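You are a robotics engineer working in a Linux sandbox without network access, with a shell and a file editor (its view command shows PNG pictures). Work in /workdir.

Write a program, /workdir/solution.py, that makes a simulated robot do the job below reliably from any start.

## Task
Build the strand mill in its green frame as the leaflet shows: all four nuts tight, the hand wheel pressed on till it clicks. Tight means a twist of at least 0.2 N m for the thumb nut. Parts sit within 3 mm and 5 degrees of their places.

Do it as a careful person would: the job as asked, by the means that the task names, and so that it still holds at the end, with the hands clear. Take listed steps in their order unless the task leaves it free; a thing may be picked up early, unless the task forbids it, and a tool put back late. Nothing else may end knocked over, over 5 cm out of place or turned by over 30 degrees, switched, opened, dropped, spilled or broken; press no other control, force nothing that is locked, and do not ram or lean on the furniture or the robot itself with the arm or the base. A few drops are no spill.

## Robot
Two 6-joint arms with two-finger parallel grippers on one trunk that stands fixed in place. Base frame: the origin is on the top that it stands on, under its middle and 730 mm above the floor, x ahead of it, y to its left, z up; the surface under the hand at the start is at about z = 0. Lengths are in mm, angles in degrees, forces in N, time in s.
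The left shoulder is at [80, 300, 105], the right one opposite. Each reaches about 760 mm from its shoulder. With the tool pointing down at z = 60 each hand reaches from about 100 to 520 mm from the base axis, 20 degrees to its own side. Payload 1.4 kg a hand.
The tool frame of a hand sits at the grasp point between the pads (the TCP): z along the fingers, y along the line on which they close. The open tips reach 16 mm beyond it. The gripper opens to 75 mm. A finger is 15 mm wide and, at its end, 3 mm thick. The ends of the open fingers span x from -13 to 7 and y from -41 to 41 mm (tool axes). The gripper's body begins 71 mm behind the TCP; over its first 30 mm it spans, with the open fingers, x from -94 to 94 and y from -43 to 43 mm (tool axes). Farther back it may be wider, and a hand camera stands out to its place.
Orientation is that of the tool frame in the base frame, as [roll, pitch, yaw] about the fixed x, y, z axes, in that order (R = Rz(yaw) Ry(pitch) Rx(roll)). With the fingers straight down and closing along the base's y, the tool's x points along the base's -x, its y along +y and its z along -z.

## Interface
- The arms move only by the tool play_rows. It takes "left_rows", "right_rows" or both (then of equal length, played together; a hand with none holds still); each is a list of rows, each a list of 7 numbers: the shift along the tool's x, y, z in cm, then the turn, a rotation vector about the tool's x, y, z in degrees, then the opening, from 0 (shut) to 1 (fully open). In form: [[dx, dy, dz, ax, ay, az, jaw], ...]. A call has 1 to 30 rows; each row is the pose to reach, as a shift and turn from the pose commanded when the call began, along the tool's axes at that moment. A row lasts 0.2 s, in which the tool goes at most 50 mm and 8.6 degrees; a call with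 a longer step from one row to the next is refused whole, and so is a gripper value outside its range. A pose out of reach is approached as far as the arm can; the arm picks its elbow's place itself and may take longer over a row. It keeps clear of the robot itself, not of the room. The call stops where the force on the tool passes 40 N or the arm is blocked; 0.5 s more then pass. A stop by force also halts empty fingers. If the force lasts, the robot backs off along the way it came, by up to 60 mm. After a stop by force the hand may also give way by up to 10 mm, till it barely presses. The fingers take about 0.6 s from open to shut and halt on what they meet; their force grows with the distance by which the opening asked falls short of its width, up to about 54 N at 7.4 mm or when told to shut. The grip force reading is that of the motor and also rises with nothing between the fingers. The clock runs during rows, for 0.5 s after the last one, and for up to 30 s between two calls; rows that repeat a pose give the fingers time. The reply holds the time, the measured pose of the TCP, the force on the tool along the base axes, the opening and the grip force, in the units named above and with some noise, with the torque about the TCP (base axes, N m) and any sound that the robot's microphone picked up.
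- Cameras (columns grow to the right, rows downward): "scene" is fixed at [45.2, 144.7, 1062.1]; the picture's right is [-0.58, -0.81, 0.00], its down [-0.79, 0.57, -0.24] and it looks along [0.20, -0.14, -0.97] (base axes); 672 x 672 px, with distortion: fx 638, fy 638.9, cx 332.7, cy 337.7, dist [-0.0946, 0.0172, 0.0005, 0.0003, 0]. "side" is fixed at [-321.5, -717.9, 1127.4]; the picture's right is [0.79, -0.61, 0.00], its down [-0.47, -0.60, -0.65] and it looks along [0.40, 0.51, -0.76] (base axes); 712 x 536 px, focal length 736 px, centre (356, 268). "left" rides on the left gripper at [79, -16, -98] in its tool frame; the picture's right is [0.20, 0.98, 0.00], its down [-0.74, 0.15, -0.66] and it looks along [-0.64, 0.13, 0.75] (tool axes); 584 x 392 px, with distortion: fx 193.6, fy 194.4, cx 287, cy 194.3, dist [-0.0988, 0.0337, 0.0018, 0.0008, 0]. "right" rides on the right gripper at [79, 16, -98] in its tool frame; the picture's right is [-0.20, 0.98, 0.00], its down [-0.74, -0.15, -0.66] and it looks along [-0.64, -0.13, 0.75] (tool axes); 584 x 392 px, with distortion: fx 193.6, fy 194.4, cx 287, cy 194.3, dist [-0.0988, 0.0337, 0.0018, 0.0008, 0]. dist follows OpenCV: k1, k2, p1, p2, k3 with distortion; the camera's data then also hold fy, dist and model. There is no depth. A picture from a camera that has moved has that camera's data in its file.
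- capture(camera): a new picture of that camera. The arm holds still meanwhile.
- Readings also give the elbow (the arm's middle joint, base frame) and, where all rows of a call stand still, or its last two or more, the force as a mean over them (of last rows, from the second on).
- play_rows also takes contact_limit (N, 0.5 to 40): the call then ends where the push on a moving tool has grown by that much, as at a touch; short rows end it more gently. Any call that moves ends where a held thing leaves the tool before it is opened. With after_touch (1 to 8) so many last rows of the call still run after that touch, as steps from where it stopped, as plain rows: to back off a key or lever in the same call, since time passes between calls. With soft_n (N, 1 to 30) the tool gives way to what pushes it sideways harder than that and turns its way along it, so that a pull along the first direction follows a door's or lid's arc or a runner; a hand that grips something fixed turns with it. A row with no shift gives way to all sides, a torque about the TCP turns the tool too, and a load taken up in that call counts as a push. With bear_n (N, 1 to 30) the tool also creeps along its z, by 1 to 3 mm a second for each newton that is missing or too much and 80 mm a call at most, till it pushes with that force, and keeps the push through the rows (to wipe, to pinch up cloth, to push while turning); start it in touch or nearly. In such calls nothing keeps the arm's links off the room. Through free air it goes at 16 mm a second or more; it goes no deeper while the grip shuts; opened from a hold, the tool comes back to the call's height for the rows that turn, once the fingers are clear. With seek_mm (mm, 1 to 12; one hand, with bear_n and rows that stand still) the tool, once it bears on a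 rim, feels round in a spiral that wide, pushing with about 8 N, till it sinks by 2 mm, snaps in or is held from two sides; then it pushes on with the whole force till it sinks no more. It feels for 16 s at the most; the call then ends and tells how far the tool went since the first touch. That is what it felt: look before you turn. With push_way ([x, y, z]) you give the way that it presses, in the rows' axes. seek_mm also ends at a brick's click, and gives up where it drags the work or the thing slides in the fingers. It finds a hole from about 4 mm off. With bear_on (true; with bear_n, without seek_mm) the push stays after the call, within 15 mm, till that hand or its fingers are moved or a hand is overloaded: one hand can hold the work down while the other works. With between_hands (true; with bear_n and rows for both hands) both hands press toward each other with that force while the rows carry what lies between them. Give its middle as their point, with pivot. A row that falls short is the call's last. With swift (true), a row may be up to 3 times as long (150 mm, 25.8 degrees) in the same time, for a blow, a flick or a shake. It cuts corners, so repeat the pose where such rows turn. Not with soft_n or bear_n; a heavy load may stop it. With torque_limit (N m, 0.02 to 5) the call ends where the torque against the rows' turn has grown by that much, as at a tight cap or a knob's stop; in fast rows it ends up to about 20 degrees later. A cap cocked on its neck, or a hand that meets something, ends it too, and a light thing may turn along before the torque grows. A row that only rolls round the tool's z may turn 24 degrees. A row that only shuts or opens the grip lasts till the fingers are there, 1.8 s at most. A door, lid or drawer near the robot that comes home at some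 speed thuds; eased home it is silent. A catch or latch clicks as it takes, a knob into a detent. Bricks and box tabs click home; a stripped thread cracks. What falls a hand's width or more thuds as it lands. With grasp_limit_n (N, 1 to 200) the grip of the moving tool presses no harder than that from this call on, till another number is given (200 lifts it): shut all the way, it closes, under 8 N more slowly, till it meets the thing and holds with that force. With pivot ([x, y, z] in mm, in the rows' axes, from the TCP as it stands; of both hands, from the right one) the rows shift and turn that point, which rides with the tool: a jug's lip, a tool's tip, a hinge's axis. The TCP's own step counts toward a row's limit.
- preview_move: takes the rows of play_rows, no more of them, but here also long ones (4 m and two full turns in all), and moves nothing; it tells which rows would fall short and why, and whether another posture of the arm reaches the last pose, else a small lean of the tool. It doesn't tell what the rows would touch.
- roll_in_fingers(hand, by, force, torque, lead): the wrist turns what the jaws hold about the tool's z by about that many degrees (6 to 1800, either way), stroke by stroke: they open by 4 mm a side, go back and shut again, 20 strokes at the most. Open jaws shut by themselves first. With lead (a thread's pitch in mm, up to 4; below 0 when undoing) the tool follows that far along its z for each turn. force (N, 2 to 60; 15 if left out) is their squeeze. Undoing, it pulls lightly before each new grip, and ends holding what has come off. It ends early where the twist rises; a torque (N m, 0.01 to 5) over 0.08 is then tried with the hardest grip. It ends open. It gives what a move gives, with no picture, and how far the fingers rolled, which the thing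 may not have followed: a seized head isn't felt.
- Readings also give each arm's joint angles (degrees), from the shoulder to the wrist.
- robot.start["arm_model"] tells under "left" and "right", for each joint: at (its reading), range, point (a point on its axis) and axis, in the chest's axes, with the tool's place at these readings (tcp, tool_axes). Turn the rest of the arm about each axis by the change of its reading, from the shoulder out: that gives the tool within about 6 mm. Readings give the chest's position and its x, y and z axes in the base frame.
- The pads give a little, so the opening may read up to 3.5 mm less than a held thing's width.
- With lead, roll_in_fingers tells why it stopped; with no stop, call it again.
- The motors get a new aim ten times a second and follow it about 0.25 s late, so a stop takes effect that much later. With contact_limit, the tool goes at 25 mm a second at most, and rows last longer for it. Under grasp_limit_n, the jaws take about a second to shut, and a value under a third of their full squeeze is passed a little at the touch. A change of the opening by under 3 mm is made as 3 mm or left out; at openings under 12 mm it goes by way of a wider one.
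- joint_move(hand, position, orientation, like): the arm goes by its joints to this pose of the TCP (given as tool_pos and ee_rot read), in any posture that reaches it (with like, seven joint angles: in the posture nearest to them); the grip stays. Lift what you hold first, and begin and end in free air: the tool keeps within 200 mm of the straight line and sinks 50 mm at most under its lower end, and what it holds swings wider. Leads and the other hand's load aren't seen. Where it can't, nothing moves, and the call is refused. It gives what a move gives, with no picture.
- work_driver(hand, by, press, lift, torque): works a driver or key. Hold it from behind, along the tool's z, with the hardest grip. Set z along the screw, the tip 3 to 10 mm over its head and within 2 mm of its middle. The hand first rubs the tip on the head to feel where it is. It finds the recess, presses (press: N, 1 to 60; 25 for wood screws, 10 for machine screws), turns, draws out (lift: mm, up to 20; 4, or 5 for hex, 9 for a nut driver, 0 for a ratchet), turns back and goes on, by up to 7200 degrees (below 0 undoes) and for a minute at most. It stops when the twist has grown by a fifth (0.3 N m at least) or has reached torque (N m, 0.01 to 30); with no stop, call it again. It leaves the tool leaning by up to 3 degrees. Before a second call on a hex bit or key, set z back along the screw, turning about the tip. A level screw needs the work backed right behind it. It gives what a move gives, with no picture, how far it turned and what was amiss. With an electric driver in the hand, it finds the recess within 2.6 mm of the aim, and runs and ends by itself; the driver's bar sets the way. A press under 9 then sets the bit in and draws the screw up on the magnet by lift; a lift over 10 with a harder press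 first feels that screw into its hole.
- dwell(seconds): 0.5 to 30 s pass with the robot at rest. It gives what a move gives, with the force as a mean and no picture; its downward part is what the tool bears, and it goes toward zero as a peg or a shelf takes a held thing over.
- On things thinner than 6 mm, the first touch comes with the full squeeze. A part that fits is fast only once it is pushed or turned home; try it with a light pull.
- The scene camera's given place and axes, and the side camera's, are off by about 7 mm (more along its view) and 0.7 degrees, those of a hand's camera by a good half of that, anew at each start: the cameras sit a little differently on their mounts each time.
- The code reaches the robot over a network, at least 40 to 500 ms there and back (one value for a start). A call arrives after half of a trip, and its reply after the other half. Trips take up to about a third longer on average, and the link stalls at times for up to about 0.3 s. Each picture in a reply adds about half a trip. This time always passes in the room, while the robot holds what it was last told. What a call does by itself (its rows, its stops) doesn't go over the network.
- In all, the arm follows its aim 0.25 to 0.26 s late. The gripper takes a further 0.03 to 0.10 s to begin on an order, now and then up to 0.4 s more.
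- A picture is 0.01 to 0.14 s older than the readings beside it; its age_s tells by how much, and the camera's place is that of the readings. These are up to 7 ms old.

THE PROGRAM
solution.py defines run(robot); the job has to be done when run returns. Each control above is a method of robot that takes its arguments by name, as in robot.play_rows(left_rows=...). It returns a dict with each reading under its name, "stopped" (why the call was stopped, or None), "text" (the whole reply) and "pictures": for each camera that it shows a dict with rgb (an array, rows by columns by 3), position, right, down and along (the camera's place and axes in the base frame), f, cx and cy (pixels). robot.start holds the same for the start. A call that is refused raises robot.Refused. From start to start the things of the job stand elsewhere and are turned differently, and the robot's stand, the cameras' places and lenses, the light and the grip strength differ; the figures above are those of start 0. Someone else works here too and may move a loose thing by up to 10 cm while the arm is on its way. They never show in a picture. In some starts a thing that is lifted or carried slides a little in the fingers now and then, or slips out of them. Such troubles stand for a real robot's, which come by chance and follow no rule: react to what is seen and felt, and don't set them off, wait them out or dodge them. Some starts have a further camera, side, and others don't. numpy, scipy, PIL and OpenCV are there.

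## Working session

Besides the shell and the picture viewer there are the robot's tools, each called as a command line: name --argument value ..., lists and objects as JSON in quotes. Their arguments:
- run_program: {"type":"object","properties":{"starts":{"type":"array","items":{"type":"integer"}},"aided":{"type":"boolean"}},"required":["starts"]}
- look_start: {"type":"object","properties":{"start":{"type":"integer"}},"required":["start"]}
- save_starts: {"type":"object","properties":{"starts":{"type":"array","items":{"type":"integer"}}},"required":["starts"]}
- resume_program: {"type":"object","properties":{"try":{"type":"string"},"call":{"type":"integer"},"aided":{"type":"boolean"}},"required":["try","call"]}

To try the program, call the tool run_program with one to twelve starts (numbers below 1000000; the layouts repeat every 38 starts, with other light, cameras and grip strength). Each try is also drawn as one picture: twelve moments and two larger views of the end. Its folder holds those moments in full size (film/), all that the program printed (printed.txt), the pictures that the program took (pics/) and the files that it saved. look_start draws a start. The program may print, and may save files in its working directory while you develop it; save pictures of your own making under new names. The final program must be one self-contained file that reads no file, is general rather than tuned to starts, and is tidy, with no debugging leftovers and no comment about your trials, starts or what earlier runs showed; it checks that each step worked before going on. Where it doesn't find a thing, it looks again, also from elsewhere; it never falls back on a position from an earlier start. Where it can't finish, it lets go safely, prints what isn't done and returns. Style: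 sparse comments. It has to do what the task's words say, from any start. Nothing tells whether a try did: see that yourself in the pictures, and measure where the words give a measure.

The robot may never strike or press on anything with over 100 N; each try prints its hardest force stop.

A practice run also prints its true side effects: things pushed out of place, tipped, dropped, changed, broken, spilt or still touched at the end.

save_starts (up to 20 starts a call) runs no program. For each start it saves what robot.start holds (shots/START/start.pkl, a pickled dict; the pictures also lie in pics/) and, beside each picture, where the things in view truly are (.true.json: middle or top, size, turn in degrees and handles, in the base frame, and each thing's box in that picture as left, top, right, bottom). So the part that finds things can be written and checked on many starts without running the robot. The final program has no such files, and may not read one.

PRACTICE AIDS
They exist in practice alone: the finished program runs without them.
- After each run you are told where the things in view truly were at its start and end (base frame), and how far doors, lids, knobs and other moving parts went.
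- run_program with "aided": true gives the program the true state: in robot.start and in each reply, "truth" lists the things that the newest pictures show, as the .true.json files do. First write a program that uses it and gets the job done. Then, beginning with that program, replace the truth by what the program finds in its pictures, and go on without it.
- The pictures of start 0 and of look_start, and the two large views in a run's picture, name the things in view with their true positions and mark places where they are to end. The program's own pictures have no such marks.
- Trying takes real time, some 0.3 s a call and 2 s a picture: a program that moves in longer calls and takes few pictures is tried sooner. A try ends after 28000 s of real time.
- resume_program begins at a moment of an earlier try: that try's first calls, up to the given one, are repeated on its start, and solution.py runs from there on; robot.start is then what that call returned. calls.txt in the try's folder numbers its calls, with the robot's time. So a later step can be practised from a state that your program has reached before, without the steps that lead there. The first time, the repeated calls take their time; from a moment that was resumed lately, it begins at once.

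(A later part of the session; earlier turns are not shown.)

```bash
cd /workdir/dev && wc -l geo.py see.py parts.py chain.py room.py find.py arm.py bench.py plan.py job.py build.py harness.py x1.py; cat job.py
```

```text
   127 geo.py
   283 see.py
   116 parts.py
    96 chain.py
    73 room.py
   187 find.py
   228 arm.py
   362 bench.py
   210 plan.py
   475 job.py
    17 build.py
   151 harness.py
    11 x1.py
  2336 total

# ---------------------------------------------------------------- taking a part and setting it in

TIGHT, NUT_OPENING = 0.2, 38.0


class Handler(Planner):
    def locate(self, arm, part, shot, reach=14):
        """Fits a loose part near where it is thought to be."""
        solids, view = part.kind.solids, inv(shot.T)
        if part.holder:
            self.locate_holder(arm, part.holder, shot, reach)
        others = arm.in_view() + self.around(shot, [part])
        start = None if part.holder or part.kind.paint == "steel" else cover(shot, solids, view @ part.T, reach)[2]
        doubt = table_doubt(part.T, *(2, 2) * bool(part.holder), loose=6 * part.askew)
        before = arm.tool  #D
        fit = arm.sight(shot, solids, part.T, others, (4, 3, 2, 2), doubt, start, 0.17 if part.kind.paint == "steel" else 0.3)
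        print('  locate %s %.2f a%.2f n%.0f s%.1f' % (part.kind.name, fit.score, fit.agree, fit.count, fit.surprise), fit.good, self.robot.n, untwist(inv(part.T) @ fit.place)[[0, 1, 5]], untwist(inv(before) @ arm.tool))  #D
        NOTE('locate', shot, fit)  #D
        if fit.good:
            part.T = fit.place
        return fit.good

    def locate_holder(self, arm, holder, shot, reach):
        T, parts = self.holders[holder], [p for p in self.parts if p.holder is holder]
        solids = holder.solids + [s for p in parts for s in placed(p.kind.solids, inv(T) @ p.T)]
        start = cover(shot, solids, inv(shot.T) @ T, reach)[2] if reach > 14 else None
        fit = arm.sight(shot, solids, T, arm.in_view(), (7, 5, 3, 2, 2), table_doubt(T, reach / 4, 1, 0), start, 0.25)
        print('  holder %.2f a%.2f n%.0f s%.1f' % (fit.score, fit.agree, fit.count, fit.surprise), fit.good, untwist(inv(T) @ fit.place)[[0, 1, 5]])  #D
        NOTE('holder', shot, fit)  #D
        if fit.good:
            self.holders[holder] = fit.place
            for part in parts:
                part.T = fit.place @ inv(T) @ part.T

    def recognise(self, part, shots, fits):
        """Makes out what a loose part is and how it lies; fits are those of the earlier shots."""
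        shot, point = shots[-1], part.T[:3, 3]
        new = self.make_out(shot, part.kind, point, 22, part.astray, [part])
        if not part.astray and not (new and new[0].score > (0.2 if part.kind.paint == "steel" else 0.5)):
            part.astray = True
            new = self.make_out(shot, part.kind, point, 22, True, [part])
        same = settle_on(shot, part.kind.solids, part.T, (8, 6, 4, 3, 2), self.around(shot, [part]), ASKEW if part.askew else 1.0)
        for fit in new[:4] + [weigh(shot, same, part.kind, 1.1 if part.sure else 0.6)]:
            fit.tried = {shot: fit}
            fits.append(fit)
        for fit, other in itertools.product(fits, shots):
            if other not in fit.tried:
                again = settle_on(other, fit.kind.solids, fit.place, (4, 3, 2), self.around(other, [part]), ASKEW if fit.askew else 1.0)
                fit.tried[other] = weigh(other, again, fit.kind, fit.odds * (max(fit.kind.apart(fit.place, again.place)) < 12))
        fits.sort(key=lambda fit: -sum(f.merit for f in fit.tried.values()))
        print('  recognise', self.robot.n, [(f.kind.name[:5] + '*' * f.askew, ' '.join('%.2f/%.0f' % (g.score, g.merit) for g in f.tried.values()), '%.1f' % f.place[2, 2]) for f in fits[:3]])  #D
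        if not any(plausible(f, True) or f.score > 0.35 for f in fits[0].tried.values()):
            return False
        best = fits[0].tried[shot]
        part.kind, part.T, part.askew = best.kind, best.place, best.askew
        self.parts = [p for p in self.parts if p is part or p.state != "loose" or norm(p.T[:3, 3] - part.T[:3, 3]) > 15]
        return len(shots) > part.astray

    def inspect(self, arm, part):
        """Looks at a part and its neighbours from near by; a part that is not there is forgotten."""
        shots, fits = [], []
        for shot in self.views(arm, part.T[:3, 3], 190, 3):
            shots.append(shot)
            if (part.holder or self.recognise(part, shots, fits)) and self.locate(arm, part, shot, 25 if part.holder else 4):
                part.seen_by, part.sure = arm, True
                self.lost_at = self.lost_at if self.missing() or not part.astray else None
                return self.review(shot)
        self.forget(part)
        if not part.sure:
            self.mirages.append(part.T[:3, 3])
        for shot in shots:
            self.review(shot)

    def see_grip(self, arm, shot, slid=False):
        """Fits the held part; a free fit is believed only where it is clearly the better one."""
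        solids, T = arm.part.kind.solids, inv(arm.lens) @ arm.grip
        others = arm.in_view(False) + self.around(shot)
        axes = adjoint(inv(arm.grip))
        fit, moved, turned = (Fit(shot, [(solids, T)] + others, 0, axes @ np.diag(doubt), reaches) for doubt, reaches in (
            ((1, 0.2, 1, 0.2, 0.3, 0.2), (3, 2, 2)), ((5, 0.3, 5, 0.3, 0.5, 0.3), (9, 6, 4, 3, 2, 2)),
            ((5, 0.3, 5, 0.6, 6, 0.6), (9, 6, 4, 3, 2, 2))))
        free = turned if turned.count > 1.12 * moved.count else moved
        print('  grip %.2f n%.0f s%.1f' % (fit.score, fit.count, fit.surprise), self.robot.n, untwist(arm.lens @ fit.T @ inv(arm.grip)), 'free %.2f n%.0f' % (free.score, free.count), untwist(arm.lens @ free.T @ inv(arm.grip)))  #D
        if free.count > 1.3 * fit.count + 5 or slid and free.count > fit.count:
            fit = free
            say('slid', arm.part.kind.name, self.robot.n, untwist(arm.lens @ free.T @ inv(arm.grip)))  #D
        NOTE('grip', shot, fit)  #D
        arm.grip = arm.lens @ fit.T
        return fit.score > 0.25

    def pick(self, move):
        arm, part = move.arm, move.part
        part.seen_by, arm.trying = None, part.T @ move.grasp
        self.use(arm)
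        self.travel(arm, shifted(part.T @ move.grasp, EZ * LIFT), opening(move.width))
        for height, within, reach in ((LIFT, 0, 14), (20, 1.5, 5), (0, 1.0, 3)):
            if within and norm(arm.reach(shifted(part.T @ move.grasp, EZ * height), within)[:3]) > 4:
                raise Trouble(f"the {arm.name} hand does not get to the {part.kind.name}")
            if not self.locate(arm, part, self.hide(arm.look(), arm), reach):
                raise Trouble(f"the {part.kind.name} is not where it was")
        arm.set_jaw(0, 3, grasp_limit_n=200)
        print('  gap', arm.gap, move.width, arm.reply[arm.name + '_finger_force'])  #D
        if not -4.5 < arm.gap - move.width < 2:
            part.astray = not part.holder
            raise Trouble(f"the fingers did not get hold of the {part.kind.name}")
        grip = inv(arm.tool) @ part.T
        across = move.grip[1, :3]
        skew = np.degrees(np.cross(grip[:3, :3] @ across, EY))
        arm.grip = pose((grip[0, 3], move.grip[1, 3], grip[2, 3]), rot(skew) @ grip[:3, :3])
        arm.part, arm.width, arm.trying = part, move.width, None
        part.state, part.holder, part.astray, part.askew = "held", None, False, False
        arm.slide(shifted(arm.tool, EZ * LIFT))
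        self.see_grip(arm, arm.look(), norm(skew) > 6)

    def let_go(self, arm, width, state):
        part = arm.part
        arm.set_jaw(min(75, width), 3)
        part.T, part.state, arm.part, arm.trying = arm.tool @ arm.grip, state, None, None

    def set_down(self, move):
        arm, part = move.arm, move.part
        self.travel(arm, shifted(move.T, EZ * LIFT) @ inv(arm.grip))
        self.see_grip(arm, arm.look())
        arm.reach(shifted(move.T, EZ * 8) @ inv(arm.grip), 1.5)
        for height in range(3, -14, -2):
            arm.slide(shifted(move.T, EZ * height) @ inv(arm.grip), 4)
            if (arm.tool @ arm.grip)[2, 3] - move.T[2, 3] - height > 2.5:
                break
        arm.slide(shifted(move.T, EZ * (height + 1.5)) @ inv(arm.grip), 4)
        say('set down', part.kind.name, move.T[:2, 3], height, self.robot.n)  #D
        self.let_go(arm, arm.width + 4, "loose")
        arm.set_jaw(opening(arm.width))
        part.shifts += 1
        part.T, part.astray = move.rest, part.kind.turnover(move.rest, part.kind.rests[0]) > 5 or not np.allclose(move.T, move.rest)
        arm.slide(shifted(arm.tool, EZ * LIFT))

    def hover(self, move, height, within):
        """Holds the part so far out from its seat, and looks at both, till they are in line."""
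        arm, goal = move.arm, move.seat.out(move.T, height)
        for _ in range(4):
            miss = arm.reach(goal @ inv(arm.grip), within)
            shot = self.hide(arm.look(), arm)
            seen = self.sight_frame(arm, shot), self.see_grip(arm, shot)
            if not all(seen): say('unsure over', move.seat.name, seen, self.robot.n)  #D
            off = untwist(inv(goal) @ arm.tool @ arm.grip)
            print('  hover', height, miss, '->', untwist(pose(-goal[:3, 3]) @ arm.tool @ arm.grip @ inv(goal) @ pose(goal[:3, 3])))  #D
            if np.abs(off).max() < 2.5 * within:
                return
            if norm(off[3:]) > 4 and self.with_grip(move).cost == np.inf:
                raise Trouble(f"the {arm.part.kind.name} has slid too far in the fingers")

    def with_grip(self, move):
        """The rest of a move, given how the part lies in the hand."""
        arm = move.arm
        return Move(move.part, None, Ends(arm, self.room(arm), move.part.kind, move.T, move.seat, True))

    def press(self, arm, seat, T, height, pace=4):
        """Asks for the held part to come so near its seat; gives how far it trails."""
        goal = seat.out(T, height)
        arm.slide(goal @ inv(arm.grip), pace)
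        lag = goal[:3, 3] - (arm.tool @ arm.grip)[:3, 3]
        print('  press %.1f' % height, 'lag', lag, 'force', arm.force, self.robot.n)  #D
        return lag

    def feel_in(self, arm, seat, T):
        """Pecks at the seat's mouth, always at the likeliest place left, till the part goes in; gives the seat as felt."""
        spots = np.mgrid[-5:5.1:0.5, -5:5.1:0.5].reshape(2, -1).T @ (EX, np.cross(seat.way, EX))
        chance, offset, lead = np.exp(-(norm(spots, axis=1) / 2.2) ** 2), np.zeros(3), np.zeros(3)
        for _ in range(18):
            path = []
            for height in seat.mouth - np.arange(-1, 12, 2.5):
                lag = self.press(arm, seat, shifted(T, offset + lead), height)
                behind = lag @ seat.way
                met = offset + lead - lag + seat.way * behind
                if seat.mouth - height - behind > (3.3 if seat.kind is NUT else 6):
                    return shifted(T, met)
                path = [met] if behind < 1.2 else path + [met]
                if behind < 1.2 and height > seat.mouth - 2:
                    lead = np.clip(lead + 0.8 * (offset - met), -3, 3)
                if behind > 2.5 and height < seat.mouth:
                    break
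            chance *= 1 - 0.9 * np.exp(-(norm(spots[:, None] - np.array(path), axis=2).min(1) / 1.2) ** 2)
            chance *= 1 - 0.3 * np.exp(-norm(spots - offset, axis=1) ** 2)
            say('peck', seat.name, offset[[0, 1 + (seat.kind is WHEEL)]], met[[0, 1 + (seat.kind is WHEEL)]], '%.1f' % (height + behind - seat.mouth), self.robot.n)  #D
            offset = spots[chance.argmax()]
            arm.slide(seat.out(shifted(T, offset + lead), seat.mouth + 5) @ inv(arm.grip), 8)
        raise Trouble(f"the {seat.name} does not go in")

    def approach(self, move):
        """Brings the part to its seat and into the mouth; gives the seat as felt."""
        arm, seat = move.arm, move.seat
        arm.trying = move.T @ inv(arm.grip)
        self.travel(arm, seat.out(move.T, seat.clear) @ inv(arm.grip), way=seat.way)
        self.hover(move, seat.clear, 1.5)
        if seat.clear > seat.mouth + 30:
            self.hover(move, seat.clear - 10, 1.0)
        self.hover(move, seat.mouth + 5, 0.7)
        arm.sounds.clear()
        felt = self.feel_in(arm, seat, move.T)
        print(seat.name, arm.name, 'felt', felt[:3, 3] - move.T[:3, 3], self.robot.n)  #D
        return felt

    def leave_in(self, move, width, distance):
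        """Lets go of a part in its seat and draws the hand back."""
        arm, seat = move.arm, move.seat
        self.let_go(arm, width, "placed")
        seat.part, move.part.T = move.part, seat.out(move.T, seat.stop)
        arm.slide(seat.out(arm.tool, distance))

    def insert(self, move):
        arm, seat = move.arm, move.seat
        felt, low = self.approach(move), move.fall or -2
        for height in np.linspace(seat.mouth - 10, low, max(seat.mouth - 11 - int(low), 0) // 8 + 2)[1:]:
            behind = self.press(arm, seat, felt, height, 8) @ seat.way
            if behind > 4.5:
                break
        if behind > 3:
            self.press(arm, seat, felt, height + behind - 1)
            if height + behind > seat.fall + 6:
                raise Trouble(f"the {seat.name} jams on its way in")
        self.leave_in(move, arm.width + 6, seat.clear - max(low, 0))
        self.confirm(arm, seat)
        seat.done = True

    def confirm(self, arm, seat):
        """Makes sure, from where the hand is or else from other sides, that the part is where it should be by now."""
        part = seat.part
        for shot in itertools.chain([self.hide(arm.look(), arm)], self.views(arm, part.T[:3, 3], 190, 2)):
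            self.sight_frame(arm, shot)
            doubt = adjoint(pose(R=part.T[:3, :3].T)) @ np.diag([*(0.5 + 3 * np.abs(seat.way)), 0.5, 0.5, 0.5])
            scene = [(part.kind.solids, inv(shot.T) @ part.T)] + arm.in_view() + self.around(shot, [part])
            fit = Fit(shot, scene, 0, doubt, (5, 3, 2, 2))
            off = (shot.T @ fit.T)[:3, 3] - part.T[:3, 3]
            print('  check', seat.name, '%.2f a%.2f n%.0f' % (fit.score, fit.agree, fit.count), off, self.robot.n)  #D
            NOTE('check', shot, fit)  #D
            if fit.score > 0.25 and fit.count > 10 and -3 < off @ seat.way < 4 + seat.stop:
                return
            say('doubt', seat.name, '%.2f n%.0f' % (fit.score, fit.count), off, self.robot.n)  #D
        seat.part, part.state, part.astray, part.askew = None, "loose", True, True
        raise Trouble(f"the {seat.name} is not in its place")

    # ------------------------------------------------------------ the nuts

    def stroke(self, arm, seat):
        """The longest clockwise turn of the hand round a stud, as a row of poses."""
        room, centre = self.room(arm, [seat.part]), seat.T[:3, 3] + EZ * 5
        bearing = np.degrees(np.arctan2(*(centre - arm.foot[:3, 3])[1::-1]))
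        options = []
        for forward in range(0, 46, 5):
            tools = np.array([pose(centre, lean(bearing + swing, forward)) @ pose(EZ * (PAD - TIP))
                              for swing in np.arange(120, -121, -7.5)])
            fine = leeway(arm.solve(tools, rough=True)) > 9
            for z in (0, 20):
                fine &= room.clearance(arm, shifted(tools, EZ * z), NUT_OPENING) > 1.5
            for good, run in itertools.groupby(range(len(tools)), fine.__getitem__):
                run = list(run)
                spare = max(0, len(run) - 19) // 2
                if good:
                    options.append((min(len(run), 19) - forward / 8, tools[run[spare:spare + 19]]))
        return max(options, key=lambda option: option[0], default=(0, []))[1]

    def tighten(self, seat):
        """Runs a nut down its stud, stroke by stroke, till the wrist feels well over the twist asked for."""
        arm, tools = max(((arm, self.stroke(arm, seat)) for arm in self.arms),
                         key=lambda option: len(option[1]) + 6 * (not option[0].is_parked()))
        if len(tools) < 5:
            raise Trouble(f"there is no room to turn the {seat.name}")
        self.use(arm)
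        print('stroke', seat.name, arm.name, len(tools), 'lean %.0f' % np.degrees(np.arccos(-tools[0][2, 2])))  #D
        self.travel(arm, shifted(tools[0], EZ * 20), NUT_OPENING)
        self.confirm(arm, seat)
        self.travel(arm, shifted(tools[0], EZ * 20), NUT_OPENING)
        arm.reach(tools[0], 1.0)
        idle, twists, snug = [0.0], [0.0], False
        for count in range(9 * 48 // (len(tools) - 1)):
            arm.set_jaw(0, grasp_limit_n=32 if len(twists) < 12 else 200)
            if not 21 < arm.gap < 28:
                raise Trouble(f"the fingers missed the {seat.name}")
            qs, at = arm.solve(shifted(tools, -EZ)) + arm.trim, 0
            if not snug:
                snug = arm.follow(qs, torque_limit=0.2) or arm.torque[2] - np.median(idle) > 0.2
                at = norm(qs - arm.q, axis=1).argmin()
                idle += [arm.torque[2]] * (not snug)
                print('  stroke', count, at, arm.gap, arm.force, arm.torque, (arm.tool @ pose(EZ * 10))[:3, 3] - seat.T[:3, 3], self.robot.n)  #D
            while snug and at + 1 < len(qs):
                at += 1
                arm.follow(qs[at:at + 1])
                twists.append(arm.torque[2] - np.median(idle))
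                print('  twist', at, arm.gap, arm.force, arm.torque, (arm.tool @ pose(EZ * 10))[:3, 3] - seat.T[:3, 3], self.robot.n)  #D
                if min(twists[-2:]) > 2 * TIGHT or (np.array(twists) > 1.6 * TIGHT).sum() > 5:
                    print('tight after', count, 'strokes', np.array(twists[-5:]), 'idle %.2f' % np.median(idle), self.robot.n)  #D
                    arm.set_jaw(NUT_OPENING)
                    arm.slide(shifted(arm.tool, EZ * 30))
                    seat.part.T = seat.T
                    self.confirm(arm, seat)
                    seat.done = True
                    return
            snug = snug and (twists[-1] > 0.15 or len(twists) < 4)
            if count == 0:
                self.sight_frame(arm, self.hide(arm.look(), arm))
            arm.set_jaw(NUT_OPENING)
            arm.follow(arm.solve(tools[at::-1]) + arm.trim)
        raise Trouble(f"the {seat.name} does not get tight")

    def set_nut(self, move):
        felt = self.approach(move)
        for height in (3.5, 5.5):
            self.press(move.arm, move.seat, felt, height)
        self.leave_in(move, NUT_OPENING, 20)

    # ------------------------------------------------------------ the wheel

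    def press_on(self, move):
        """Slides the wheel on, then pushes along the shaft, harder and harder, till it clicks."""
        arm, seat = move.arm, move.seat

        def clicked():
            return any("snap" in sound or "click" in sound for sound in arm.sounds)

        felt = self.approach(move)
        for height in range(4, -9, -2):
            if self.press(arm, seat, felt, height) @ seat.way > 2.5 or clicked():
                break
        q = arm.solve(shifted(arm.tool, seat.way))
        for push in np.arange(3, 36, 2.5):
            if clicked() or norm(arm.force) > 35:
                break
            arm.follow([q + arm.trim + levers(q, seat.way @ arm.foot[:3, :3]) * push / STIFFNESS], 6)
            print('  push', push, arm.force, arm.torque, (arm.tool @ arm.grip)[:3, 3] - move.T[:3, 3], arm.sounds, self.robot.n)  #D
        print('wheel', arm.sounds, arm.force, 'push', push, (arm.tool @ arm.grip)[:3, 3] - move.T[:3, 3])  #D
        arm.follow([arm.q + arm.trim], 6)
        if not clicked():
            raise Trouble("the hand wheel does not click")
        self.leave_in(move, opening(arm.width), seat.clear)
        seat.part.T, seat.done = move.T, True


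# ---------------------------------------------------------------- the job

class Job(Handler):
    def __init__(self, robot):
        super().__init__(robot)
        self.steps, self.sought = seats(), None

    def loose(self):
        return [p for p in self.parts if p.state == "loose" and p.kind is self.empty[0].kind]

    def look_for_parts(self):
        kind = self.empty[0].kind
        if self.missing() and self.sought != (self.missing(), kind in self.missing()) or not self.loose():
            self.search(kind)
            self.sought = self.missing(), kind in self.missing()
        if not self.loose():
            self.fallen.add(kind)
            self.mirages, self.lost_at = [], None
            raise Trouble(f"no {kind.name} is to be seen")

    def adopt(self, part):
        """Counts a part that has dropped into its seat as set in."""
        for seat in self.empty:
            T = seat.out(seat.T, seat.stop)
            distance, angle = part.kind.apart(part.T, T)
            if seat.kind is part.kind is not WHEEL and distance < 4.5 and angle < 12:
                part.T, part.state, seat.part = T, "placed", part
                say('adopted', seat.name, distance, angle)  #D

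    def fetch(self):
        """Takes one step toward holding a part for an empty seat; gives the move once it is held."""
        self.look_for_parts()
        for part in self.parts:
            if part.state == "loose" and part.astray and not part.seen_by:
                self.inspect(self.nearest_arm(part.T[:3, 3]), part)
                return self.adopt(part) if part.seen_by else None
        move = self.plan(self.loose(), self.empty)
        seen = [p for p in self.loose() if p.seen_by]
        if seen and move.part not in seen:
            other = self.plan(seen, self.empty)
            move = other if other.cost < move.cost + 6 else move
        if move.cost == np.inf:
            self.squeeze = min(self.squeeze + 3, 6)
            for part in self.loose():
                part.seen_by, part.astray = None, not part.holder
            raise Trouble(f"there is no way to take a {self.empty[0].kind.name}")
        print('plan', move.part.kind.name, move.part.T[:3, 3], move.arm.name, move.seat and move.seat.name, '%.0f' % move.cost, move.fall)  #D
        if move.part.seen_by is not move.arm:
            return self.inspect(move.arm, move.part)
        self.pick(move)
        self.squeeze = 0.0
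        return self.with_grip(move)

    def advance(self, step):
        """Does the next thing that a step of the leaflet needs."""
        self.empty = [seat for seat in step if not seat.part]
        for seat in step:
            if seat.part and not seat.done:
                if seat.kind is NUT:
                    return self.tighten(seat)
                self.confirm(self.nearest_arm(seat.T[:3, 3]), seat)
                seat.done = True
                return
        move = None if self.held() else self.fetch()
        if not self.held():
            return
        if move is None:
            move = self.relay(self.held(), self.empty)
        if move.cost == np.inf:
            move = self.plan([self.held()], self.empty)
        if move.cost == np.inf:
            raise Trouble("there is no way to put down what the hand holds")
        if move.seat:
            {NUT: self.set_nut, WHEEL: self.press_on}.get(move.part.kind, self.insert)(move)
        else:
            self.set_down(move)

    def held(self):
        return next((arm.part for arm in self.arms if arm.part), None)

    def recover(self):
        """Frees the hands after a trouble, and notes what was lost or did not work."""
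        for arm in self.arms:
            if arm.part and not arm.holds():
                arm.part.T = arm.tool @ arm.grip
                self.forget(arm.part)
                arm.part = self.sought = None
            elif arm.trying is not None:
                arm.snags.append(arm.trying)
            arm.trying = None
            if not arm.part and arm.jaw == 0 and arm.gap > 2:
                arm.set_jaw(min(75, arm.gap + 12))
            arm.back_out()

    def build(self):
        for step in self.steps:
            troubles, shaken = 0, False
            for _ in range(60):
                if all(seat.done for seat in step):
                    break
                try:
                    if shaken:
                        self.recover()
                    shaken = False
                    self.advance(step)
                except Trouble as trouble:
                    say('TROUBLE', self.robot.n, str(trouble)[:90])  #D
                    troubles, shaken = troubles + 1, True
                    if troubles > 10:
                        raise trouble
                if not shaken and not self.held():  #D
                    mark(self, 'done')  #D
            else:
                raise Trouble(f"the {step[0].kind.name} takes too many tries")

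    def stand_down(self):
        """Puts down what a hand holds and folds the arms away."""
        for _ in range(3):
            with contextlib.suppress(Trouble):
                self.recover()
                if self.held():
                    move = self.relay(self.held(), [], onward=False)
                    if move.cost < np.inf:
                        self.set_down(move)
                return self.use(None)


def run(robot):
    job = Job(robot)
    try:
        job.survey()
        job.build()
    except Trouble as trouble:
        print("Gave up:", trouble)
    job.stand_down()
    undone = [seat.name for step in job.steps for seat in step if not seat.done]
    print("Not done: " + ", ".join(undone) if undone else "The strand mill is built.")
```

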